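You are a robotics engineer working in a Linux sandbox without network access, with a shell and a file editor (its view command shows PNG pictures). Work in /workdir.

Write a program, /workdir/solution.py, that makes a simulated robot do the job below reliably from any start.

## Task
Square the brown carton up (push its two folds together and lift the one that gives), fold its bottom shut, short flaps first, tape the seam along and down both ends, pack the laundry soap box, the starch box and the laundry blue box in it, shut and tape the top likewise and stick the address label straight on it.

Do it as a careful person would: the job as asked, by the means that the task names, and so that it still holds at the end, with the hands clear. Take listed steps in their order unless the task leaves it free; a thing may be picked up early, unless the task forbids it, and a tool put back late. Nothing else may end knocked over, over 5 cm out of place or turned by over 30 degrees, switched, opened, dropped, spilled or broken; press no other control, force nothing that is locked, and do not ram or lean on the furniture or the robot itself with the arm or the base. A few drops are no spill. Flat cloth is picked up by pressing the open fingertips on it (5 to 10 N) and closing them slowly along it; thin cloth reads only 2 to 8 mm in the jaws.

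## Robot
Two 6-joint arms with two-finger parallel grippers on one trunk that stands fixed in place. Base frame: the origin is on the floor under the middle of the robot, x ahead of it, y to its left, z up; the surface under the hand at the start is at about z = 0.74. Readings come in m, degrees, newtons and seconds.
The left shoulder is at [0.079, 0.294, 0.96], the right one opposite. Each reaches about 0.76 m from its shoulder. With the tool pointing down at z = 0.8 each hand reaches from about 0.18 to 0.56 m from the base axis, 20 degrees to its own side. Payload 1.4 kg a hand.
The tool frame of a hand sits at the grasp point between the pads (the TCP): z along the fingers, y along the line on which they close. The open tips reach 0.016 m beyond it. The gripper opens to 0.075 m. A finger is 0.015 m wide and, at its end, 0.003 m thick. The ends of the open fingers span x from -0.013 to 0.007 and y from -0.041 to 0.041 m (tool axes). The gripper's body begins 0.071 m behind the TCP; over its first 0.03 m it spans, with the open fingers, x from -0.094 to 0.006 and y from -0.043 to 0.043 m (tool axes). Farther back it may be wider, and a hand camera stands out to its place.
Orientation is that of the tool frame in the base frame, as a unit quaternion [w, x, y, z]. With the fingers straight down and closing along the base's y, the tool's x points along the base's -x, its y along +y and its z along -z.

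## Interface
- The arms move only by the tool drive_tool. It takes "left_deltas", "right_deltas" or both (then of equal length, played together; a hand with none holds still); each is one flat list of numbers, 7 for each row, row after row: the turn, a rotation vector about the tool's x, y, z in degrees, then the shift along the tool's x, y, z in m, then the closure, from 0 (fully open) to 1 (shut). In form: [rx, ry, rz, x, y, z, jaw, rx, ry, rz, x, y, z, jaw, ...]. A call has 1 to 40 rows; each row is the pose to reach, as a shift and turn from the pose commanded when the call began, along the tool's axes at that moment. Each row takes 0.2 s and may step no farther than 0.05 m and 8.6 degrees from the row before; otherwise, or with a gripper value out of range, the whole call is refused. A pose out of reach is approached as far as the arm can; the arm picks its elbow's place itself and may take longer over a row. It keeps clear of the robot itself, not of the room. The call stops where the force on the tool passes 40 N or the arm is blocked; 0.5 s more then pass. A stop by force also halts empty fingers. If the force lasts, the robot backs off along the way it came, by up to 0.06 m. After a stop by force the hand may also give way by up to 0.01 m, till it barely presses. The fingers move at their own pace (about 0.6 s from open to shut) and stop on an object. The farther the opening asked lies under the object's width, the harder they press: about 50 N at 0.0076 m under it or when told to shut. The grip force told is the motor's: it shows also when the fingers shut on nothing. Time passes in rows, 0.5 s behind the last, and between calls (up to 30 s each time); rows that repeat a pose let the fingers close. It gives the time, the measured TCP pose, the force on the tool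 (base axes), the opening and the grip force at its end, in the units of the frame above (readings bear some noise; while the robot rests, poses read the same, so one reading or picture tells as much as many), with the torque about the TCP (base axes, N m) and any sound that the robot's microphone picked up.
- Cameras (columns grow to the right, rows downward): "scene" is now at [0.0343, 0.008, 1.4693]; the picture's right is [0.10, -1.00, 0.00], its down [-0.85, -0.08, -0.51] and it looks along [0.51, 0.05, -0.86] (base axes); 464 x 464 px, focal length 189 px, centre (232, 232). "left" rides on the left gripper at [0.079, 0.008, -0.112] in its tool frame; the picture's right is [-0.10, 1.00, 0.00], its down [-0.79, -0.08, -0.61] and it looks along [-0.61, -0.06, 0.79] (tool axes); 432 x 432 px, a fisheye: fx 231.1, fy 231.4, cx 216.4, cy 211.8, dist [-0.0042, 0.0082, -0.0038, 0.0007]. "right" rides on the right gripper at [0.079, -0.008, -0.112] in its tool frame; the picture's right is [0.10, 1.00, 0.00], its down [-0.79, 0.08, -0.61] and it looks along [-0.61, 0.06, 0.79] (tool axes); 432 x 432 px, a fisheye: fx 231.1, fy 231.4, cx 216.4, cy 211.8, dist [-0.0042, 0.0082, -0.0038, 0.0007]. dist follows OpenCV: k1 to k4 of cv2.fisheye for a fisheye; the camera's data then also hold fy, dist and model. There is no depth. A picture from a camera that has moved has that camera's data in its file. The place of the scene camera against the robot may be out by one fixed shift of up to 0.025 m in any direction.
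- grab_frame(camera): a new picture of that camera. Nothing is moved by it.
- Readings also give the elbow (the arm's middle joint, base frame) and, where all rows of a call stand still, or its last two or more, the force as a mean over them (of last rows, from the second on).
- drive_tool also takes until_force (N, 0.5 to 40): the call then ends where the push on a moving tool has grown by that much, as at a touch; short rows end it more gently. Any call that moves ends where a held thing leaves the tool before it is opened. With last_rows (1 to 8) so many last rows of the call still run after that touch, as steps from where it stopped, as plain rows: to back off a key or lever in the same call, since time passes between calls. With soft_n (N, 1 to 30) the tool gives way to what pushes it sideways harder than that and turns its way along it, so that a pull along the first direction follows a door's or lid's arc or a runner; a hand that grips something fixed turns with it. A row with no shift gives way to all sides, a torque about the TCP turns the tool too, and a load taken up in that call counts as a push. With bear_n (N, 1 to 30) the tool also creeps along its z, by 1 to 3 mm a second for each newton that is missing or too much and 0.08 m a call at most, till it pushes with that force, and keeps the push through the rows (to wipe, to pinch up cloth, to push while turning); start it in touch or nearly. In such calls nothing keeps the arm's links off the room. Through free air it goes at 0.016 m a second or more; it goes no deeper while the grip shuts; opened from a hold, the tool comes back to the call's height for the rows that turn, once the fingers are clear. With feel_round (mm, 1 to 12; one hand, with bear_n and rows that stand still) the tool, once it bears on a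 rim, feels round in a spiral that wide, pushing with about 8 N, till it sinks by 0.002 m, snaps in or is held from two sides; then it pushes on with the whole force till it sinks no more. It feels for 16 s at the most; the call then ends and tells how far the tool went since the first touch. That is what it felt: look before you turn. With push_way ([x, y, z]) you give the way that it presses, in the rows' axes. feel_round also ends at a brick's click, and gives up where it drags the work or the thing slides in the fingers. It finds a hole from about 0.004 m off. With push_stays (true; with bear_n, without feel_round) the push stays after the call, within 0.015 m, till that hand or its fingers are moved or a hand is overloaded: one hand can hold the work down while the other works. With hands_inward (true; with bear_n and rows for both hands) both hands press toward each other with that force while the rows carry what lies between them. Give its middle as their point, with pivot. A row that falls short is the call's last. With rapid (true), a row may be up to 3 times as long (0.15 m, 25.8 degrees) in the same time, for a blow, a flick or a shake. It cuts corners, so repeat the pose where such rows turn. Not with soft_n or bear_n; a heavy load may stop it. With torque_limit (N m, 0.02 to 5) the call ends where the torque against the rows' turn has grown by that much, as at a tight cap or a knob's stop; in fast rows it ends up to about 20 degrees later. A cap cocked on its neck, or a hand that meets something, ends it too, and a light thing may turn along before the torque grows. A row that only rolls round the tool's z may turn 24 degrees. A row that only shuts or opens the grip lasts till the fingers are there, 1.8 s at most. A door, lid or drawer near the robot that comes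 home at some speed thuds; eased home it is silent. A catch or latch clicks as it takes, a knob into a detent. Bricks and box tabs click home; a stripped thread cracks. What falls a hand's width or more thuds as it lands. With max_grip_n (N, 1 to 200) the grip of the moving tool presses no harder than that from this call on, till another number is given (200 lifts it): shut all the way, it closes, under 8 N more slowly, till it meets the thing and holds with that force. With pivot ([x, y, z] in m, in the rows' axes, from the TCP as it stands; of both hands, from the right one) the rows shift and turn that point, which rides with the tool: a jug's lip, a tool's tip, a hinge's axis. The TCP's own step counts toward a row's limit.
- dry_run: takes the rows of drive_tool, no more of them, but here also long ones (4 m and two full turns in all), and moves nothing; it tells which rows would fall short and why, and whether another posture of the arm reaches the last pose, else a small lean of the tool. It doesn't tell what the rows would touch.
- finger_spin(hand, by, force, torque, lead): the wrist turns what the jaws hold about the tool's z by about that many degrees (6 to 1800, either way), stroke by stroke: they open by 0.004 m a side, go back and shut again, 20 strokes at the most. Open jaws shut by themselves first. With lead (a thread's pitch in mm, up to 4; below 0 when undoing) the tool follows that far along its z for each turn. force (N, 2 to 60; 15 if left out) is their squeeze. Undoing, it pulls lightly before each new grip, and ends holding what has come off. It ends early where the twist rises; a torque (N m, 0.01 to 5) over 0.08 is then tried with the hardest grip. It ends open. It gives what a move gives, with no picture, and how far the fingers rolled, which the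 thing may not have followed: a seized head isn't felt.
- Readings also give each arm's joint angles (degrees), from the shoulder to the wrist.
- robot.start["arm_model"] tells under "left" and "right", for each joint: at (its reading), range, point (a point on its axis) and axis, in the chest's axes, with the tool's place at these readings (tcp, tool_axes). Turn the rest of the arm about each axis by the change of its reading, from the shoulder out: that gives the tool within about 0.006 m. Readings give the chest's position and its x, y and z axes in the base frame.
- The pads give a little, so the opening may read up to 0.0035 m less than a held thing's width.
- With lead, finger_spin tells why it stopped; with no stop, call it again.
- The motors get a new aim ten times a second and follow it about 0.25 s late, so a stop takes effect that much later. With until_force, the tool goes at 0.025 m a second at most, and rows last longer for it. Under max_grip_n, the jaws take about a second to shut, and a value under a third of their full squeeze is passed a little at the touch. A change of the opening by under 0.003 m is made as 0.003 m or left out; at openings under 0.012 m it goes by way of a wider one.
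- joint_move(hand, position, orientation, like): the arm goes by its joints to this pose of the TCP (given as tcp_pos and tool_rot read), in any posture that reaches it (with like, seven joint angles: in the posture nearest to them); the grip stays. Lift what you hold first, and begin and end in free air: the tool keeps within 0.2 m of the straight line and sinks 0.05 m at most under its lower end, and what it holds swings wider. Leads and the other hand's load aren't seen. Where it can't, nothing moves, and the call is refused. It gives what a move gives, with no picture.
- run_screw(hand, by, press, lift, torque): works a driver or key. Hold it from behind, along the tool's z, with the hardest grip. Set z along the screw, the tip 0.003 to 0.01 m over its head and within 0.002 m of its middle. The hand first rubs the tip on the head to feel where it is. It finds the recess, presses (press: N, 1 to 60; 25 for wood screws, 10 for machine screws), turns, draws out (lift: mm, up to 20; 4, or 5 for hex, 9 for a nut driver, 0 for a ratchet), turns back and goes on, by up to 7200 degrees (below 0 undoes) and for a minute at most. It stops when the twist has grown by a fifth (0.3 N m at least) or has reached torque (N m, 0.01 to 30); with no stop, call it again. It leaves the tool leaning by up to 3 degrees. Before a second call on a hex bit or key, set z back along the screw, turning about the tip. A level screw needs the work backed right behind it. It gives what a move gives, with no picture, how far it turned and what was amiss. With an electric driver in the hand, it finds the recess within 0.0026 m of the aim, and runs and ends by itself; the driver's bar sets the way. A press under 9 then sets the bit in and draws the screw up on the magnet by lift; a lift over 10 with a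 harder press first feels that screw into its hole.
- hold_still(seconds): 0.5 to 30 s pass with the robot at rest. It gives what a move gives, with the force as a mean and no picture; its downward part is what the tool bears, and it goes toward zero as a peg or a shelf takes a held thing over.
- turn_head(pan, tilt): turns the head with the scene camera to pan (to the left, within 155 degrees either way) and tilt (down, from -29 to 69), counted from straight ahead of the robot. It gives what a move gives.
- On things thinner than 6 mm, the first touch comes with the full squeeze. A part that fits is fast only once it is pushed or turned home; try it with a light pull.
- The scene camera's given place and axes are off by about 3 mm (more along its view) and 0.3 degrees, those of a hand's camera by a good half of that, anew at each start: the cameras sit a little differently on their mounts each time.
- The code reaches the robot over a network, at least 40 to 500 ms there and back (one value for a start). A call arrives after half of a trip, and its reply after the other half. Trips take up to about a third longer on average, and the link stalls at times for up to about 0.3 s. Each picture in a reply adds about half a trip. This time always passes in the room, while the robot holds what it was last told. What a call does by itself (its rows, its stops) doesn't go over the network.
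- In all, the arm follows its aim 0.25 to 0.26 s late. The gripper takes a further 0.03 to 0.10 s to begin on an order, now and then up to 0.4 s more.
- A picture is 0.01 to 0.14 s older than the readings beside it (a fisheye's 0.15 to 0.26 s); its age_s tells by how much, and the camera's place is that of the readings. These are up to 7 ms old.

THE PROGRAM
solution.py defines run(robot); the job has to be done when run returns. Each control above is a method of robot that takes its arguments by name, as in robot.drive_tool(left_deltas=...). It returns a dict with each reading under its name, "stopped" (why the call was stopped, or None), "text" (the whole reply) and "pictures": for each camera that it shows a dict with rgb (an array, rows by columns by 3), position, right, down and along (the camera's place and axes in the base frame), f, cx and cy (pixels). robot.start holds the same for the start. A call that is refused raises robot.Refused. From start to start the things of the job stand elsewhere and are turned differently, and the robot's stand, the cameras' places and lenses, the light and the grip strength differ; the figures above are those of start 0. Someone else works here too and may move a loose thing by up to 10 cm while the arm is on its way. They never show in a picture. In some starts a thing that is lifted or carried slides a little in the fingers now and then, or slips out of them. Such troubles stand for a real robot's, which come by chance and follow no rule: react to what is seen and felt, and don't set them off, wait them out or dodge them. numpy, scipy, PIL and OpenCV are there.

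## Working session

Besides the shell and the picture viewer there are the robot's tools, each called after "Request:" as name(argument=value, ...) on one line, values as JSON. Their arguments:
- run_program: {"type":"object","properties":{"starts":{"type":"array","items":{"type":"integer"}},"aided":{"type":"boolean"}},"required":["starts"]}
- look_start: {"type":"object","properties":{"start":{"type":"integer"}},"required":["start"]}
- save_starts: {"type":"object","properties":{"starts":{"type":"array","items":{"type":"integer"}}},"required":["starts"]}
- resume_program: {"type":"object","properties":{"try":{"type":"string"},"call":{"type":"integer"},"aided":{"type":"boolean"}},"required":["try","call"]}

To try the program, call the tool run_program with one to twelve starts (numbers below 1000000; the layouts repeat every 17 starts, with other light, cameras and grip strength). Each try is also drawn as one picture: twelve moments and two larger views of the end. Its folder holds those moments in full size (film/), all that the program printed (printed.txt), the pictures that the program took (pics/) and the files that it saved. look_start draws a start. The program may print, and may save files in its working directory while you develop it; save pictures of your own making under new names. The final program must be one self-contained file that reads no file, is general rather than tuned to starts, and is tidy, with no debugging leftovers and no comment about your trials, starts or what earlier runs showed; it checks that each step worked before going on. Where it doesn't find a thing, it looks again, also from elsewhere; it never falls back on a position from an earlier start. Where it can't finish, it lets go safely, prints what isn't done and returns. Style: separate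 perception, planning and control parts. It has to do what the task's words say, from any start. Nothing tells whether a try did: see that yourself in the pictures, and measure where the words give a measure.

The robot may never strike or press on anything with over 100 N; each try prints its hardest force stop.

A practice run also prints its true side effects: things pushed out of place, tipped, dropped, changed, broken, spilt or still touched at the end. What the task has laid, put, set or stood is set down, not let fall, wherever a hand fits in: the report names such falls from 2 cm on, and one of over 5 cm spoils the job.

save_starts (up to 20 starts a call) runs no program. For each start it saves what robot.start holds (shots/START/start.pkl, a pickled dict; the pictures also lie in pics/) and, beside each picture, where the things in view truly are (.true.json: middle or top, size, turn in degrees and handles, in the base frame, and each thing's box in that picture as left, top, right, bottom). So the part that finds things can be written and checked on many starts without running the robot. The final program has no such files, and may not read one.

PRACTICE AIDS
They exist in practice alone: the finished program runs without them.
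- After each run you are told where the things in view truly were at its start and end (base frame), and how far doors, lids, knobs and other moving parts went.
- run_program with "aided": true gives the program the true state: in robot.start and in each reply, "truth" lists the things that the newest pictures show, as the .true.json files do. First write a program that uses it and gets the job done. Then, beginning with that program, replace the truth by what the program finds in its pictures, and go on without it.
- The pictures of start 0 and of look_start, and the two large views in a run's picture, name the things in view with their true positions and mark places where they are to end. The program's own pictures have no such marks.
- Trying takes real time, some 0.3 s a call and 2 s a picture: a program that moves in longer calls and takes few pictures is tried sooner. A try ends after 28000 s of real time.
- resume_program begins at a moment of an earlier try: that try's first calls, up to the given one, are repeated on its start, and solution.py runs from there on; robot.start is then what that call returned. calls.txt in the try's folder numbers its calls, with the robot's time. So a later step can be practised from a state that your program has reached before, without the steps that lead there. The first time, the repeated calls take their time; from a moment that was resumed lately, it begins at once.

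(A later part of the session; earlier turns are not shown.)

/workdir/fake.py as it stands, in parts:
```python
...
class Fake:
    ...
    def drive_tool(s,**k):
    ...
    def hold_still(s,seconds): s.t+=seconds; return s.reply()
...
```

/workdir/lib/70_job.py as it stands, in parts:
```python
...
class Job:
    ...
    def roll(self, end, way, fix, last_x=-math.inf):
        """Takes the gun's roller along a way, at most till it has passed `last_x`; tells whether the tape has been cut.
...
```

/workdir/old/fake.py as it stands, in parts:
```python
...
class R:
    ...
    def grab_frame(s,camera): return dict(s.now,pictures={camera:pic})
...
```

View /workdir/runs/115_start94/film.png

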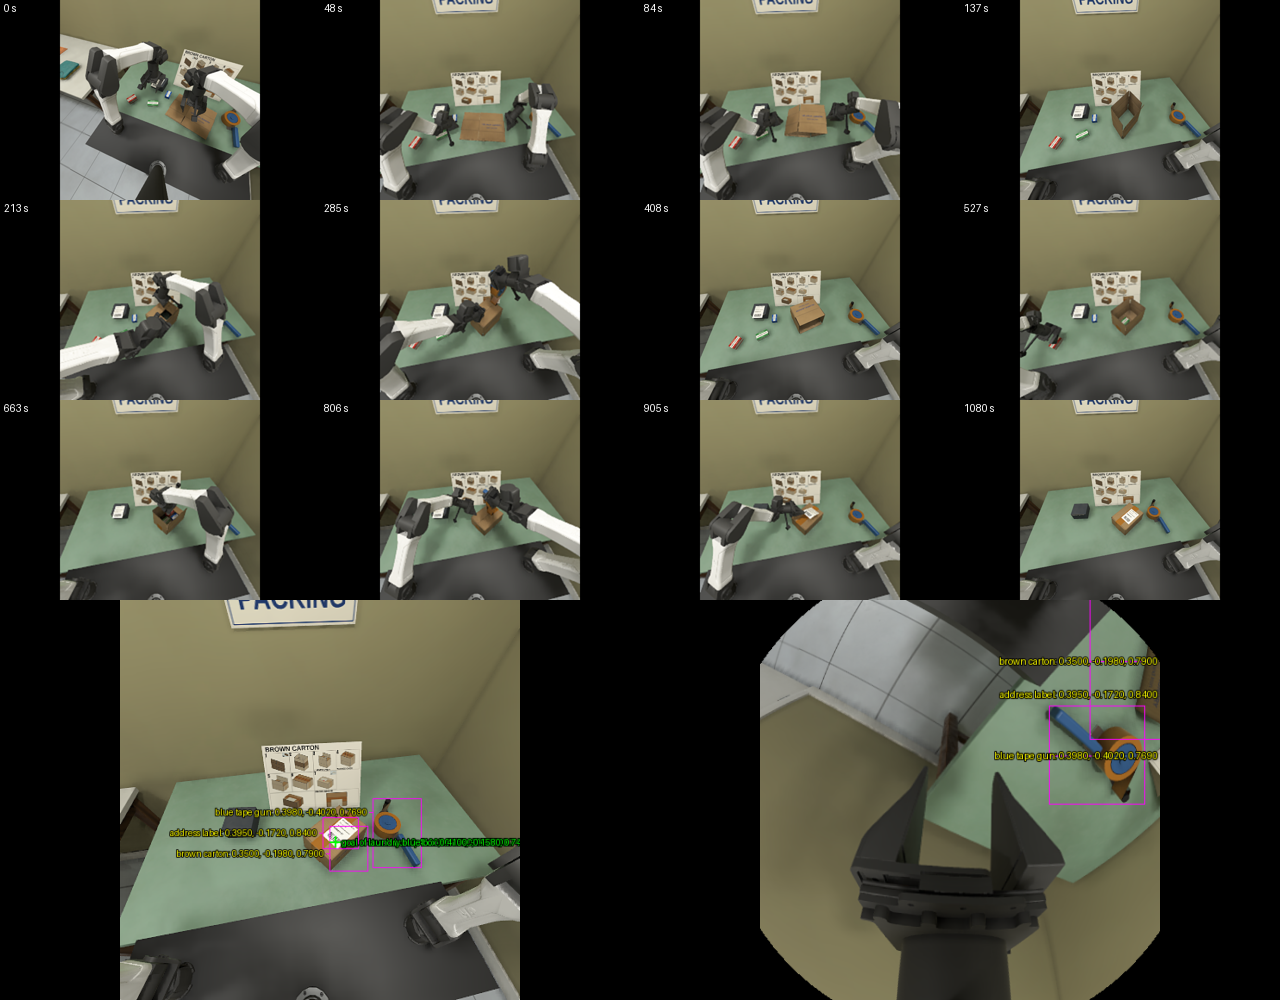

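```bash
cd /workdir && ls runs/115_start94 runs/115_start94/film; ls runs/115_start94/pics | tail -24; tail -42 runs/115_start94/calls.txt | tr '\n' ';'; cat lib/70_job.py | sed -n 1,140p
```

```text
runs/115_start94:
calls.txt
film
film.png
pics
printed.txt
solution.py

runs/115_start94/film:
00_0s.png
01_48s.png
02_84s.png
03_137s.png
04_213s.png
05_285s.png
06_408s.png
07_527s.png
08_663s.png
09_806s.png
10_905s.png
11_1080s.png
582_right.json
582_right.png
588_right.json
588_right.png
590_right.json
590_right.png
650_right.json
650_right.png
651_right.json
651_right.png
664_scene.json
664_scene.png
666_right.json
666_right.png
669_right.json
669_right.png
671_right.json
671_right.png
676_right.json
676_right.png
678_right.json
678_right.png
684_right.json
684_right.png
591 1022.5 s drive_tool;592 1024.1 s drive_tool;593 1025.1 s drive_tool;594 1026.1 s drive_tool;595 1026.9 s joint_move;596 1028.4 s drive_tool;597 1028.5 s grab_frame;598 1028.8 s grab_frame;599 1030.7 s hold_still;600 1032.4 s drive_tool;601 1034.0 s drive_tool;602 1035.0 s drive_tool;603 1036.0 s drive_tool;604 1037.0 s drive_tool;605 1039.1 s drive_tool;606 1040.1 s drive_tool;607 1041.8 s drive_tool;608 1044.7 s drive_tool;609 1045.4 s joint_move;610 1046.5 s drive_tool;611 1046.6 s grab_frame;612 1051.1 s drive_tool;613 1051.4 s grab_frame;614 1056.0 s drive_tool;615 1058.9 s drive_tool;616 1059.0 s grab_frame;617 1060.4 s drive_tool;618 1060.5 s grab_frame;619 1061.7 s drive_tool;620 1062.9 s drive_tool;621 1064.4 s drive_tool;622 1066.0 s drive_tool;623 1066.0 s grab_frame;624 1068.5 s drive_tool;625 1068.6 s grab_frame;626 1070.2 s drive_tool;627 1071.2 s drive_tool;628 1074.3 s drive_tool;629 1075.3 s drive_tool;630 1076.7 s drive_tool;631 1076.8 s grab_frame;632 1079.8 s drive_tool;

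# ============================================================================
# The job
# ============================================================================

HEAD_POSES = ((-10, 50), (-40, 52), (25, 52), (-10, 66))
SPRUNG_BACK = 47   # the angle to which the carton springs back from square
SQUARE_ENOUGH = 70   # from here on the folded flaps pull it square
FOLD_FORCE = ((2.5, 7), (3.5, 11), (5, 15), (7, 18), (10, 18), (15, 16), (21, 12.5), (30, 9), (45, 8.5))   # the carton's angle and the push
TACTICS = ((1.0, 0.0015, 0), (1.15, 0.001, 2), (1.25, 0.004, 2))   # the share of that push, the right fingertip's rise and the left one's press
BOX_GRIP, LOOSENING = 25, (36, 27, 20, 14, 10)
TRIES, DRAGS = 10, 4

# The way of the gun's roller in the seam's frame: x, z, the gun's lean, and the push along x and z
TAPE_ON = ((0.135, -0.04, 12, 0, 0), (0.128, -0.04, 11, 0, 0), (0.116, -0.04, 10, -4, 0), (0.116, -0.04, 10, -7, 0), (0.116, -0.026, 10, -7, 0),
           (0.116, -0.012, 10, -6, 0), (0.116, 0, 10, -3, 0), (0.114, 0.018, 11, -1, 0), (0.102, 0.018, 12, 0, 0), (0.09, 0.016, 13, 0, 0),
           (0.085, 0.012, 13, 0, -5), (0.07, 0.012, 15, 0, -8), (0.05, 0.012, 17, 0, -10), (0.025, 0.012, 19, 0, -10))
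TAPE_ALONG = ((0, 0.012, 25, 0, -10), (-0.025, 0.012, 30, 0, -10), (-0.048, 0.012, 35, 0, -10), (-0.066, 0.012, 40, 0, -9), (-0.08, 0.012, 44, 0, -7),
              (-0.09, 0.012, 47, 0, -5), (-0.098, 0.012, 50, 0, -3), (-0.106, 0.013, 53, 0, -1), (-0.114, 0.013, 54, 0, -1),
              (-0.123, 0.013, 54, 0, -1), (-0.132, 0.013, 54, 0, -1))
TAPE_DOWN = ((-0.119, 0.008, 56, 0, 0), (-0.121, 0, 57, 0, 0), (-0.119, -0.008, 57, 1, 0), (-0.116, -0.01, 57, 4, 0), (-0.116, -0.025, 56, 5, 0),
             (-0.116, -0.04, 55, 5, 0), (-0.116, -0.055, 53, 5, 0))
TAPE_CUT = ((-0.116, -0.06, 48, 5, 0), (-0.117, -0.06, 42, 5, 0), (-0.12, -0.06, 36, 6, 0), (-0.123, -0.06, 30, 6, 0), (-0.126, -0.063, 24, 6, 0),
            (-0.128, -0.068, 18, 6, 0))
OVER_EDGE = -0.111   # from here on the roller can go down the near end


class Job:
    def __init__(self, robot):
        self.scene = Scene(robot.start)
        self.hands = Hands(robot, self.scene)
        self.gun_rest = self.work_pose = self.labelling = None

    # ---- Looking ----

    def park(self, *arms):
        for arm in sorted(arms, key=lambda arm: -arm.side * arm.pose.p[1]):
            pose = Pose((0.12, 0.52 * arm.side, 1.0), pointing(60 * arm.side, 0))
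            if arm.pose.gap(pose)[0] > 0.04:
                self.hands.travel(arm, pose)

    def close_view(self, arms, target, azimuth, elevation, distance):
        """A view of a point through the camera of one of the arms, and that arm."""
        choice = plan_view(self.scene, arms, target, azimuth, elevation, distance)
        self.park(*(other for other in self.scene.arms if other is not choice.arm))
        self.hands.travel(choice.arm, choice.plan, 0)
        return self.hands.picture(choice.arm), choice.arm

    def look_inside(self):
        scene = self.scene
        scene.note_contents(*self.close_view(scene.arms, scene.carton.pose.p, yaw_of(seam_of(scene.carton, TOP).x) + 180, 82, 0.3))

    def survey(self, wanted, fallen=False, spared=()):
        """Finds things afresh with the arms out of the way; for those that are not seen the head turns and the hands go to look.

        Things that can be `spared` for now may stay out of sight.
        """
        scene, hands = self.scene, self.hands
        self.park(*scene.arms)
        for pan, tilt in HEAD_POSES:
            hands.call("turn_head", pan=pan, tilt=tilt)
            wanted = scene.discover(hands.picture(), None, wanted, fallen)
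            if not wanted:
                break
        hands.call("turn_head", pan=HEAD_POSES[0][0], tilt=HEAD_POSES[0][1])
        wanted = [thing for thing in wanted if thing not in (scene.leaflet, *spared)]
        if wanted and scene.carton.found and scene.carton.upper_end() == TOP:
            self.look_inside()
            wanted = [thing for thing in wanted if thing not in scene.boxes or not thing.packed]
        for y in (0.1, -0.2, 0.4, -0.5):
            if wanted:
                wanted = scene.discover(*self.close_view(scene.arms, vec(0.45, y, TABLE_Z), 180, 75, 0.42), wanted, fallen)
        if wanted:
            raise Failed("can't find the " + " and the ".join(thing.name for thing in wanted), wanted[0])

    def sight(self, thing, arm=None, doubt=0.005, least=0.45):
        """Looks at a thing through an arm's camera or the scene camera, and makes sure that it is where it should be."""
        for scale in (1, 2.5):
            self.scene.belief.loosen(thing, scale * (0.7 * GRIPPED if thing.holder else RESTING * doubt))
            count, share = self.hands.look(arm)[thing]
            if count >= 10 and share >= least:
                return
        raise Failed(f"the {thing.name} is not where it should be", thing)

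    # ---- Mishaps ----

    def get_clear(self, arm, leaving):
        """Draws a hand back and up till `leaving` finds a way."""
        for away in (arm.pose.backed(0.04), arm.pose.backed(0.04).shifted(0.06 * Z), arm.pose.backed(0.04).shifted(0.12 * Z)):
            try:
                return leaving()
            except Failed as failure:
                if failure.thing:
                    raise
                self.hands.move(arm, away, until_force=20)
        return leaving()

    def let_go(self, arm):
        """Puts down what a hand still holds, and takes the hand away."""
        scene, hands = self.scene, self.hands
        for thing in scene.held_by(arm):
            if arm.opening > 0.012:
                self.get_clear(arm, partial(hands.travel, arm, thing.rest.shifted(0.06 * Z) * thing.local.inv()))
                self.lower(thing, thing.rest, 0.02)
            else:
                scene.put(thing, thing.rest, 0.01)
                thing.found = False
        if hands.jaw[arm] < arm.opening - 0.001:
            hands.grip(arm, arm.opening + 0.015)
            hands.move(arm, arm.pose.backed(0.055), until_force=20)
        if scene.carton.found and Room(scene.carton.hull()).gap(arm.body()[:TIPS]) < 0.02:
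            with suppress(Failed):
                hands.move(arm, arm.pose.shifted(0.07 * Z), until_force=20)
        self.get_clear(arm, partial(self.park, arm))

    def recover(self, doubted):
        """Frees the hands and makes out how things now lie, above all the one in doubt."""
        scene = self.scene
        self.hands.wait(1)
        for arm in scene.arms:
            if np.abs(self.hands.give[arm]).max() > 6:
                self.hands.relax(arm)
        for arm in sorted(scene.arms, key=lambda arm: len(scene.held_by(arm))):
            self.let_go(arm)
        for thing in scene.things():
            scene.belief.loosen(thing, RESTING * 0.003)
        seen = self.hands.look()
        loose = [thing for thing in scene.marks if thing is not scene.leaflet and not (thing in scene.boxes and thing.packed)]
        scene.guesses = {thing: [] for thing in loose if thing is doubted}
        strays = [thing for thing in loose if not thing.found or (seen[thing][1] < 0.5 and (seen[thing][0] > 15 or thing is doubted))]
        spared = [box for box in scene.boxes if box is not doubted] + [scene.gun] * (len(scene.carton.taped) == 2)
        if strays:
            self.survey(strays, fallen=True, spared=spared)
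        for thing in [thing for thing in scene.guesses if thing.found]:
            elevation, distance = (60, 0.24) if thing is not scene.carton else (75 if thing.upper_end() else 60, 0.34)
            count, share = scene.reconsider(*self.close_view(scene.arms, thing.pose.p, 180, elevation, distance), thing)
            thing.found = count >= 10 and share >= 0.4
            if not (thing.found or thing in spared):
                raise Failed(f"can't make out how the {thing.name} lies", thing)
```

```bash
cd /workdir && sed -n 1,215p lib/60_control.py
```

```text
# ============================================================================
# Control
# ============================================================================

ROW_TIME, MAX_ROWS = 0.2, 40
FULL_GRIP = 200
MAX_SAG = 21.5   # degrees by which a hand may be held back before the robot takes the arm to be blocked
MAX_TRIM, MAX_LAG = vec(0.8, 1.2, 1.2, 4, 3, 3), vec(1.2, 1.8, 1.8, 4, 3.5, 3.5)
Stop = namedtuple("Stop", "pose opening loads", defaults=(None, ()))


class Hands:
    """Takes the hands through true poses, allowing for their soft joints, and takes the pictures."""

    def __init__(self, robot, scene):
        self.robot, self.scene = robot, scene
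        self.aim = {arm: arm.reading for arm in scene.arms}   # the commanded pose
        self.jaw = {arm: arm.opening for arm in scene.arms}
        self.trim = {arm: np.zeros(6) for arm in scene.arms}   # by how much the joints come to rest short of the command
        self.give = {arm: np.zeros(6) for arm in scene.arms}   # the part of the command that bears loads
        self.heard = ""

    def call(self, name, **arguments):
        try:
            reply = getattr(self.robot, name)(**arguments)
        except self.robot.Refused as refusal:
            raise Failed(f"{name} was refused: {refusal}") from refusal
        if "left_tcp_pos" in reply:
            self.scene.read(reply)
        self.heard = " ".join(re.findall(r"heard: (.*)", reply["text"]))
        return reply

    def picture(self, arm=None):
        camera = arm.name if arm else "scene"
        return View(self.call("grab_frame", camera=camera)["pictures"][camera], self.scene.tints[camera])

    def look(self, arm=None):
        return self.scene.absorb(self.picture(arm), arm)

    def wait(self, seconds):
        self.call("hold_still", seconds=seconds)

    def play(self, rows, **options):
        """Plays rows {arm: [(commanded pose, opening), ...]}, and keeps track of where the command has got to."""
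        while any(rows.values()):
            deltas, count = {}, min(MAX_ROWS, *map(len, rows.values()))
            for arm, steps in rows.items():
                back = self.aim[arm].inv()
                table = [(*rotvec(back.R @ pose.R), *back(pose.p), np.clip(1 - opening / FULL_OPENING, 0, 1)) for pose, opening in steps[:count]]
                deltas[arm.name + "_deltas"] = np.round(table, 5).ravel().tolist()
            reply = self.call("drive_tool", **deltas, **options)
            shorts = re.findall(r"(left|right) hand out of reach.*?row (\d+).*?short by ([\d.]+) m and ([\d.]+) deg", reply["text"])
            count = min([count, *map(int, re.findall(r"stopped in row (\d+)", reply["text"])), *(int(short[1]) for short in shorts)])
            shorts = {name: vec(float(shift), float(turn)) for name, _, shift, turn in shorts}
            for arm, steps in rows.items():
                before, (asked, self.jaw[arm]) = steps[count - 2][0] if count > 1 else self.aim[arm], steps[count - 1]
                self.aim[arm] = asked.toward(before, min(1.0, np.max(shorts.get(arm.name, 0) / np.maximum(asked.gap(before), (1e-4, 1)))))
            if reply["stopped"]:
                touched = "as much as was asked" in reply["stopped"]
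                for arm in rows if touched else self.scene.arms:
                    self.aim[arm], self.trim[arm], self.give[arm] = arm.reading, np.zeros(6), np.zeros(6)
                if touched:
                    return
                dropped = [thing for arm in rows for thing in self.scene.held_by(arm) if "left the tool" in reply["text"]]
                for arm in rows:
                    arm.barred += [arm.joints] * (not dropped and f"{arm.name} hand" in reply["stopped"])
                raise Failed(f"a move was {reply['stopped']}", *dropped[:1])
            for arm in rows:
                if np.any(np.greater(shorts.get(arm.name, 0), (0.008, 4))):
                    arm.barred.append(arm.joints)
                    raise Failed(f"the {arm.name} hand could not get to where it was to go")
            rows = {arm: steps[count:] for arm, steps in rows.items()}

    def command(self, arm, stop):
        """The joints to command for a stop."""
        joints = arm.solve(arm.eased(stop.pose))[0]
        weights = [(thing.weight * Z, stop.pose(thing.local.p)) for thing in self.scene.held_by(arm)]
        give = arm.give(joints, [*stop.loads, *weights])
        self.give[arm] = give * MAX_SAG / max(abs(give[1:4].sum()), MAX_SAG)
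        return np.clip(joints + self.give[arm] + self.trim[arm], JOINT_LOW + 0.5, JOINT_HIGH - 0.5)

    def follow(self, paths, speed=0.08, spin=30.0, **options):
        """Moves hands together along {arm: [pose or Stop, ...]}, in straight pieces."""
        rows = {arm: [(self.aim[arm], self.jaw[arm])] for arm in paths}
        for stops in zip(*paths.values()):
            stops = {arm: stop if isinstance(stop, Stop) else Stop(stop) for arm, stop in zip(paths, stops)}
            goals = {arm: arm.reading_at(self.command(arm, stop)) for arm, stop in stops.items()}
            shift, turn = np.max([rows[arm][-1][0].gap(goals[arm]) for arm in paths], axis=0)
            count = max(1, math.ceil(max(shift / speed, turn / spin) / ROW_TIME))
            for arm, stop in stops.items():
                pose, opening = rows[arm][-1]
                change = 0.0 if stop.opening is None else stop.opening - opening
                rows[arm] += [(pose.toward(goals[arm], t), opening + t * change) for t in np.arange(1, count + 1) / count]
        self.play({arm: steps[1:] + steps[-1:] for arm, steps in rows.items()}, **options)

    def move(self, arm, *stops, **options):
        self.follow({arm: stops}, **options)

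    def touch(self, arm, pose):
        """Creeps toward a pose till the hand meets something."""
        self.move(arm, pose, speed=0.006, until_force=8)

    def grip(self, arm, opening, force=FULL_GRIP):
        self.play({arm: [(self.aim[arm], opening)]}, max_grip_n=force)

    def lag(self, arm):
        """In free air: by how much the joints are short of the command."""
        return arm.joints_read(self.aim[arm]) - arm.joints - self.give[arm]

    def rest(self, arm):
        self.trim[arm] = np.clip(self.lag(arm), -MAX_TRIM, MAX_TRIM)

    def relax(self, arm):
        """Sets the command to where the arm is, so that it no longer presses."""
        self.aim[arm], self.trim[arm], self.give[arm] = arm.reading, np.zeros(6), np.zeros(6)
        with suppress(Failed):
            self.call("joint_move", hand=arm.name, position=arm.reading.p.tolist(), like=np.insert(arm.joints, 2, 0).tolist(),
                      orientation=np.roll(Rotation.from_matrix(arm.reading.R).as_quat(), 1).tolist())

    def anchor(self, arm):
        """In free air: if the arm lags more than its joints can trail, the command is not where it was thought to be, and is set anew."""
        astray = np.any(np.abs(self.lag(arm)) > MAX_LAG)
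        if astray:
            SPY.say('resync', arm.name, np.round(self.lag(arm), 1))  # DEV
            self.relax(arm)
        return astray

    def settle(self, poses, tolerance=0.0015):
        """In free air: brings the hands' fingertips to {arm: pose} exactly."""
        for _ in range(3):
            for arm in poses:
                if arm.force > 24:
                    arm.barred.append(arm.joints)
                    self.relax(arm)
                    raise Failed(f"something is in the way of the {arm.name} hand")
                self.rest(arm)
            paths = {arm: [pose] for arm, pose in poses.items() if norm(arm.pose(TIP) - pose(TIP)) > tolerance}
            if not paths:
                return
            self.follow(paths)

    def travel(self, arm, pose, opening=None):
        """Takes a hand to a pose through free air."""
        self.anchor(arm)
        self.fly(arm, pose, opening)
        if self.anchor(arm):
            self.fly(arm, pose, opening)

    def fly(self, arm, pose, opening):
        opening = self.jaw[arm] if opening is None else opening
        loads = [carried(thing.local, thing.balls()) for thing in self.scene.held_by(arm)]
        hand = np.vstack([hand_balls(arm.opening), *(loads or [hand_balls(opening)])])
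        room = Room.of(self.scene, arm)
        goal, margin = arm.solve(arm.eased(pose))

        def gap_at(joints):
            return room.gap(arm.balls(joints, hand))

        way = margin > 0 and gap_at(goal) > -0.012 and find_way([arm.joints, *escapes(arm, arm.pose)], [goal, *escapes(arm, pose)], gap_at)
        if not way:
            raise Failed(f"the {arm.name} hand finds no clear way")
        postures = np.vstack([way[0], *(joint_line(a, b, 2.0)[1:] for a, b in zip(way, way[1:]))])
        postures += np.linspace(arm.joints_read(self.aim[arm]) - way[0], self.command(arm, Stop(pose)) - goal, len(postures))
        poses = [arm.reading_at(joints) for joints in postures]
        elapsed = np.cumsum([0] + [max(np.divide(a.gap(b), (0.16 if loads else 0.23, 40))) + 1e-6 for a, b in zip(poses, poses[1:])])
        progress = np.linspace(0, 1, 2 + int(elapsed[-1] / ROW_TIME))[1:]
        postures = np.column_stack([np.interp(progress * elapsed[-1], elapsed, column) for column in postures.T])
        rows = [(arm.reading_at(joints), self.jaw[arm] + t * (opening - self.jaw[arm])) for joints, t in zip(postures, progress)]
        self.play({arm: rows + rows[-1:]})
        self.rest(arm)
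```

```bash
cd /workdir && grep -n "self.force\|\.force\b" lib/*.py; grep -n "def lower" -A32 lib/7*.py; grep -n "def put_gun_back\|def return_gun\|put the tape gun back" -A14 lib/7*.py | head -120
cat > solution.py <<'E'
import numpy as np
def run(robot):
    def show(tag, r):
        print(tag, r["right_tcp_pos"], r["right_force"], r["right_wrist_torque"], r["right_joint angles"], r["right_opening"])
    show("at", robot.start)
    robot.grab_frame(camera="scene"); robot.grab_frame(camera="right")
    show("still", robot.hold_still(seconds=1))
    from scipy.spatial.transform import Rotation
    for d in ([0,0,0.03],[0,0,0.03],[0,0,-0.02],[0,0,-0.02],[0.03,0,0],[-0.03,0,0],[0,-0.03,0],[0,0.03,0]):
        r = robot.hold_still(seconds=0.5)
        R = Rotation.from_quat(np.roll(r["right_tool_rot"], -1)).as_matrix()
        v = R.T @ np.array(d)
        rows = [x for t in (0.5, 1, 1) for x in (0, 0, 0, *(t * v).tolist(), 1)]
        show(str(d), robot.drive_tool(right_deltas=rows))
E
```

```text
lib/20_arm.py:44:        self.opening, self.force = FULL_OPENING, 0.0
lib/45_scene.py:32:            arm.force = norm(reply[arm.name + "_force"])
lib/60_control.py:134:                if arm.force > 24:
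180:    def lower(self, thing, pose, clearance):
181-        """Sets a held thing down at `pose` from above, and lets go of it."""
182-        arm, hands = thing.holder, self.hands
183-        grip = thing.local.inv()
184-        hands.move(arm, pose.shifted(0.012 * Z) * grip)
185-        hands.settle({arm: pose.shifted(0.012 * Z) * grip}, 0.003)
186-        hands.touch(arm, pose.shifted(-0.008 * Z) * grip)
187-        self.scene.put(thing, pose, 0.005)
188-        hands.grip(arm, arm.opening + clearance)
189-        hands.move(arm, (pose * grip).backed(0.07), speed=0.12)
190-
191-    def set_down(self, thing, pose):
192-        arm = thing.holder
193-        self.get_clear(arm, partial(self.hands.travel, arm, pose.shifted(0.05 * Z) * thing.local.inv()))
194-        self.sight(thing, arm)
195-        self.lower(thing, pose, 0.025)
196-        self.sight(thing, arm)
197-
198-    def feel_table(self, poses, level):
199-        """Sets shut fingertips on the table below {arm: pose}; returns how far over `level` each seems to stand there."""
200-        def height(pose):
201-            return pose(TIP_CORNERS)[:, 2].min() - level
202-
203-        poses = {arm: pose.shifted(-height(pose) * Z) for arm, pose in poses.items()}
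204-        self.hands.settle({arm: pose.shifted(0.005 * Z) for arm, pose in poses.items()}, 0.002)
205-        for arm, pose in poses.items():
206-            self.hands.touch(arm, pose.shifted(-0.007 * Z))
207-        heights = {arm: np.clip(height(arm.pose), -0.004, 0.004) for arm in poses}
208-        self.hands.follow({arm: [pose.shifted((heights[arm] + 0.006) * Z)] for arm, pose in poses.items()})
209-        return heights
210-
211-    def pinch_flap(self, arm):
212-        if self.hands.jaw[arm] > 0:
764:    def put_gun_back(self):
765-        if self.scene.gun.home:
766-            self.move_gun([(0, self.scene.gun.home)])
767-        self.park(*self.scene.arms)
768-
769-    def steps(self):
770-        def shutting(end, name):
771-            return [*((f"fold a short flap of the {name}", partial(self.fold_short, end, wall)) for wall in SHORT_WALLS),
772-                    (f"fold the long flaps of the {name}", partial(self.fold_long, end)), (f"tape the {name}", partial(self.tape, end))]
773-
774-        return [("find the things", self.find_things), ("make room for the work", self.make_room), ("square the carton up", self.square),
775-                ("stand the carton bottom up", partial(self.stand_up, BOTTOM)), *shutting(BOTTOM, "bottom"),
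776-                ("lay the carton over", self.lay_over), ("stand the carton top up", partial(self.stand_up, TOP)),
777-                *((f"pack the {box.name}", partial(self.pack, box)) for box in self.scene.boxes), *shutting(TOP, "top"),
778-                ("take the label", self.peel_label), ("stick the label on", self.lay_label), ("press the label down", self.press_label),
779:                ("put the tape gun back", self.put_gun_back)]
780-
781-    def give_up(self):
782-        """Lets go of everything, puts the tape gun back if that can be done, and takes the hands away."""
783-        freeing = [partial(self.let_go, arm) for arm in self.scene.arms]
784-        for action in (*freeing, partial(self.attempt, self.put_gun_back), *freeing):
785-            try:
786-                action()
787-            except Exception as failure:
788-                print(f"While clearing up: {failure}")
789-
790-
791-def run(robot):
792-    job = Job(robot)
793-    steps = job.steps()
```

Request:
resume_program(try="115_start94", call=540)

```text
start 94: the program ran to its end; ended at 980 s after 19 calls; force stops 0; side effects: order gun is still touched; picture: runs/116_start94/film.png
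truly, at the start (base frame, m): brown carton middle [0.389, -0.046, 0.742], turned -104.0 degrees; laundry soap box middle [0.346, 0.198, 0.755], turned -71.0 degrees; brown carton inside top [0.348, -0.036, 0.813], turned -104.0 degrees; starch box middle [0.322, 0.378, 0.758], turned -30.0 degrees; laundry blue box middle [0.469, 0.107, 0.757], turned -4.0 degrees; address label middle [0.52, 0.222, 0.815], turned -98.0 degrees; brown carton front bottom flap middle [0.308, -0.026, 0.742], turned to 0.0 degrees (shut 90.0, open 0.0); brown carton back bottom flap middle [0.275, -0.162, 0.751], turned to 0.0 degrees (shut 90.0, open 0.0); brown carton left bottom flap middle [0.319, 0.002, 0.748], turned to 0.0 degrees (shut 90.0, open 0.0); brown carton back wall middle [0.356, -0.182, 0.751], turned to 178.0 degrees (shut 90.0, open 0.0); brown carton left wall middle [0.396, -0.017, 0.748], turned to 2.0 degrees (shut 90.0, open 0.0); label feeder middle [0.546, 0.219, 0.777], turned -98.0 degrees; brown carton left top flap middle [0.474, -0.035, 0.748], turned to 0.0 degrees (shut 90.0, open 0.0); brown carton front top flap middle [0.471, -0.066, 0.742], turned to 0.0 degrees (shut 90.0, open 0.0); brown carton back top flap middle [0.438, -0.202, 0.751], turned to 0.0 degrees (shut 90.0, open 0.0); blue tape gun middle [0.388, -0.403, 0.769], turned 5.0 degrees
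truly, at the end (base frame, m): brown carton middle [0.35, -0.198, 0.79], turned 124.0 degrees; laundry soap box middle [0.392, -0.124, 0.762], turned 126.0 degrees; brown carton inside top [0.41, -0.158, 0.748], turned 124.0 degrees; starch box middle [0.468, -0.18, 0.765], turned 129.0 degrees; laundry blue box middle [0.418, -0.21, 0.764], turned -60.0 degrees; address label middle [0.395, -0.172, 0.84], turned -146.0 degrees; blue tape gun middle [0.389, -0.395, 0.772], turned 7.0 degrees; brown carton left wall middle [0.466, -0.241, 0.79], turned to 88.5 degrees (shut 90.0, open 0.0); brown carton left top flap middle [0.445, -0.212, 0.834], turned to 89.9 degrees (shut 90.0, open 0.0); brown carton left bottom flap middle [0.445, -0.212, 0.745], turned to 89.7 degrees (shut 90.0, open 0.0); brown carton front top flap middle [0.38, -0.178, 0.838], turned to 90.3 degrees (shut 90.0, open 0.0); brown carton front bottom flap middle [0.38, -0.178, 0.742], turned to 90.0 degrees (shut 90.0, open 0.0); brown carton back top flap middle [0.438, -0.135, 0.838], turned to 90.2 degrees (shut 90.0, open 0.0); brown carton back bottom flap middle [0.438, -0.135, 0.742], turned to 90.0 degrees (shut 90.0, open 0.0); brown carton right top flap middle [0.373, -0.101, 0.834], turned to 89.9 degrees (shut 90.0, open 0.0); brown carton back wall middle [0.468, -0.115, 0.79], turned to 91.5 degrees (shut 90.0, open 0.0)
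truly, parts that move: brown carton front bottom flap turns from 90 (shut) to 0 (open) degrees: 0 at the start, -0.8 to 90.3 on the way, 90 at the end; brown carton back bottom flap turns from 90 (shut) to 0 (open) degrees: 0 at the start, -28.1 to 90.4 on the way, 90 at the end; brown carton left bottom flap turns from 90 (shut) to 0 (open) degrees: 0 at the start, 0 to 141.6 on the way, 89.7 at the end; brown carton back wall turns from 90 (shut) to 0 (open) degrees: 178 at the start, 45 to 178 on the way, 91.5 at the end; brown carton left wall turns from 90 (shut) to 0 (open) degrees: 2 at the start, 2 to 135 on the way, 88.5 at the end; brown carton left top flap turns from 90 (shut) to 0 (open) degrees: 0 at the start, 0 to 129.4 on the way, 89.9 at the end; brown carton front top flap turns from 90 (shut) to 0 (open) degrees: 0 at the start, -0.1 to 90.4 on the way, 90.3 at the end; brown carton back top flap turns from 90 (shut) to 0 (open) degrees: 0 at the start, -19.8 to 90.3 on the way, 90.2 at the end
at [0.3374, -0.4352, 0.788] [4.8, -2.0, 28.2] [0.33, -0.34, -0.3] [-19.7, 33.7, 0.0, 108.6, 41.9, 95.0, -25.4] 0.0216
still [0.3373, -0.4353, 0.7881] [5.1, -1.5, 27.2] [0.32, -0.35, -0.23] [-19.7, 33.7, 0.0, 108.5, 41.9, 95.1, -25.6] 0.0216
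[0, 0, 0.03] [0.3303, -0.4303, 0.8042] [0.1, 0.3, -5.8] [-0.17, 0.28, 0.03] [-19.7, 31.8, 0.0, 107.8, 46.7, 94.3, -25.9] 0.0216
[0, 0, 0.03] [0.331, -0.4297, 0.8357] [0.8, -1.8, -5.7] [-0.15, 0.29, -0.03] [-19.6, 28.1, 0.0, 105.2, 52.9, 94.2, -25.8] 0.0216
[0, 0, -0.02] [0.3301, -0.4291, 0.8181] [0.4, 0.7, -3.3] [-0.17, 0.3, -0.01] [-19.5, 29.9, 0.0, 107.1, 49.2, 94.2, -25.9] 0.0216
[0, 0, -0.02] [0.3311, -0.4299, 0.7976] [-2.8, 0.8, -2.3] [-0.15, 0.29, -0.03] [-19.7, 32.6, 0.0, 108.2, 45.3, 94.1, -25.9] 0.0216
[0.03, 0, 0] [0.3617, -0.4316, 0.7971] [-3.7, 0.1, -2.8] [-0.17, 0.23, 0.0] [-18.4, 37.6, 0.0, 99.6, 48.7, 93.8, -25.0] 0.0216
[-0.03, 0, 0] [0.3332, -0.431, 0.7967] [3.3, -1.8, -4.1] [-0.14, 0.05, 0.03] [-19.8, 32.7, 0.0, 108.1, 44.8, 93.8, -26.2] 0.0216
[0, -0.03, 0] [0.3346, -0.4614, 0.796] [-2.0, 1.7, -2.5] [-0.15, 0.1, -0.02] [-24.3, 34.8, 0.0, 104.6, 45.8, 94.0, -30.7] 0.0216
[0, 0.03, 0] [0.3357, -0.4293, 0.7956] [3.2, -1.6, -4.0] [-0.18, -0.03, -0.06] [-19.5, 32.9, 0.0, 108.0, 44.4, 93.8, -25.7] 0.0216
```

```bash
cd /workdir && cp old/clean_115.py solution.py
```

```text
(no output)
```

```bash
cd /workdir && sed -n 140,180p lib/70_job.py; sed -n 778,815p lib/70_job.py; grep -n "class Failed" -A10 lib/*.py; grep -n "self.lower(\|set_down(" lib/*.py; S=200 python3 chk.py 115 92 93 94 95 96 97 98 99 119 120 121 122; S=240 python3 chk2.py 115 92 93 94 95 96 97 98 99 119 120 121 122;  S=240 python3 chk3.py 115 92 93 94 95 96 97 98 99 119 120 121 122
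```

```text
                raise Failed(f"can't make out how the {thing.name} lies", thing)
        if scene.gun.found and scene.gun.way != scene.gun.UPRIGHT:
            (self.turn_gun_over if scene.gun.way == scene.gun.OVERTURNED else self.tip_gun_over)()
        self.park(*scene.arms)

    def attempt(self, step):
        mishap = None
        for arm in self.scene.arms:
            arm.barred.clear()
        for _ in range(TRIES):
            try:
                if mishap:
                    self.recover(mishap.thing or self.scene.carton)
                return step()
            except Failed as failure:
                print(f"Mishap: {failure}")
                SPY.say('MISHAP', failure)  # DEV
                mishap = failure
        raise mishap

    # ---- Taking and putting ----

    def take(self, arm, thing, grip, width, force):
        hands, planned = self.hands, thing.pose
        hands.travel(arm, (thing.pose * grip).backed(0.07), min(width + 0.03, FULL_OPENING))
        self.sight(thing, arm, 0.012)
        if thing.pose.gap(planned)[0] > 0.03:
            raise Failed(f"the {thing.name} has been moved", thing)
        hands.move(arm, (thing.pose * grip).backed(0.035), speed=0.12)
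        self.sight(thing, arm)
        hands.settle({arm: (thing.pose * grip).backed(0.03)}, 0.003)
        hands.move(arm, thing.pose * grip)
        hands.settle({arm: thing.pose * grip}, 0.003)
        hands.grip(arm, 0, force)
        if abs(arm.opening - width) > 0.005:
            raise Failed(f"the hand has not got hold of the {thing.name}", thing)
        self.scene.hold(thing, arm)
        hands.move(arm, arm.pose.shifted(0.06 * Z))
        self.sight(thing, arm)

    def lower(self, thing, pose, clearance):
                ("take the label", self.peel_label), ("stick the label on", self.lay_label), ("press the label down", self.press_label),
                ("put the tape gun back", self.put_gun_back)]

    def give_up(self):
        """Lets go of everything, puts the tape gun back if that can be done, and takes the hands away."""
        freeing = [partial(self.let_go, arm) for arm in self.scene.arms]
        for action in (*freeing, partial(self.attempt, self.put_gun_back), *freeing):
            try:
                action()
            except Exception as failure:
                print(f"While clearing up: {failure}")


def run(robot):
    job = Job(robot)
    steps = job.steps()
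    for index, (name, step) in enumerate(steps):
        try:
            job.attempt(step)
        except Exception as failure:
            print(f"Could not {name}: {failure}.")
            job.give_up()
            print("Not done: " + "; ".join(name for name, _ in steps[index:]) + ".")
            return
    print("The carton is packed, taped and labelled.")
lib/50_planning.py:7:class Failed(Exception):
lib/50_planning.py-8-    """A step has gone wrong; `thing` is what is then in doubt."""
lib/50_planning.py-9-
lib/50_planning.py-10-    def __init__(self, why, thing=None):
lib/50_planning.py-11-        super().__init__(why)
lib/50_planning.py-12-        self.thing = thing
lib/50_planning.py-13-
lib/50_planning.py-14-
lib/50_planning.py-15-TRUNK = [Block(Pose((0, 0, 0.7)), (0.335, 0.86, 0.325)), Block(Pose((-0.05, 0, 1.0)), (0.09, 0.09, 1.2))]
lib/50_planning.py-16-SHOULDERS = np.array([(0.06, 0.3 * side, z, radius) for side in (1, -1) for z, radius in ((0.88, 0.06), (0.93, 0.062), (0.985, 0.068))])
lib/50_planning.py-17-UNSEEN = Block(Pose((0.6, 0, 0.7)), (0.9, 2, 0.28))   # kept clear of until the table has been looked at
lib/70_job.py:105:                self.lower(thing, thing.rest, 0.02)
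lib/70_job.py:191:    def set_down(self, thing, pose):
lib/70_job.py:195:        self.lower(thing, pose, 0.025)
lib/70_job.py:257:        self.set_down(gun, goal)
lib/70_job.py:285:        self.set_down(gun, flip.goal)
lib/70_job.py:610:        self.set_down(gun, self.gun_rest)
lib/70_job.py:660:        self.set_down(box, choice.plan.goal())
92 ['250_left.png', '253_right.png', '563_left.png', '566_right.png'] ['579_left', '594_right', '596_right', '598_right', '603_right', '605_right', '611_right']
93 ['267_left.png', '270_right.png', '557_left.png', '560_right.png'] ['571_left', '585_right', '587_right', '589_right', '594_right', '596_right', '601_right']
94 ['248_left.png', '251_right.png', '546_left.png', '549_right.png'] ['664_scene', '666_right', '669_right', '671_right', '676_right', '678_right', '684_right']
95 ['260_left.png', '263_right.png', '591_left.png', '594_right.png'] ['606_left', '619_right', '621_right', '623_right', '628_right', '630_right', '635_right']
96 ['264_left.png', '267_right.png', '541_left.png', '544_right.png'] ['561_left', '573_right', '575_right', '577_right', '582_right', '585_right', '590_right']
97 ['251_left.png', '254_right.png', '568_left.png', '571_right.png'] ['583_left', '596_right', '598_right', '600_right', '605_right', '607_right', '614_right']
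98 ['254_left.png', '257_right.png', '564_left.png', '567_right.png'] ['580_left', '595_right', '597_right', '599_right', '604_right', '606_right', '613_right']
99 ['258_left.png', '261_right.png', '575_left.png', '580_right.png'] ['594_left', '610_right', '612_right', '614_right', '619_right', '621_right', '627_right']
119 ['272_left.png', '275_right.png', '556_left.png', '559_right.png'] ['571_left', '584_right', '586_right', '588_right', '593_right', '595_right', '600_right']
120 ['360_left.png', '363_right.png', '639_left.png', '644_right.png'] ['655_left', '668_right', '670_right', '672_right', '677_right', '679_right', '684_right']
121 ['267_left.png', '270_right.png', '573_left.png', '576_right.png'] ['589_left', '602_right', '604_right', '606_right', '611_right', '613_right', '618_right']
122 ['251_left.png', '254_right.png', '568_left.png', '571_right.png'] ['583_left', '597_right', '599_right', '601_right', '606_right', '608_right', '615_right']
```

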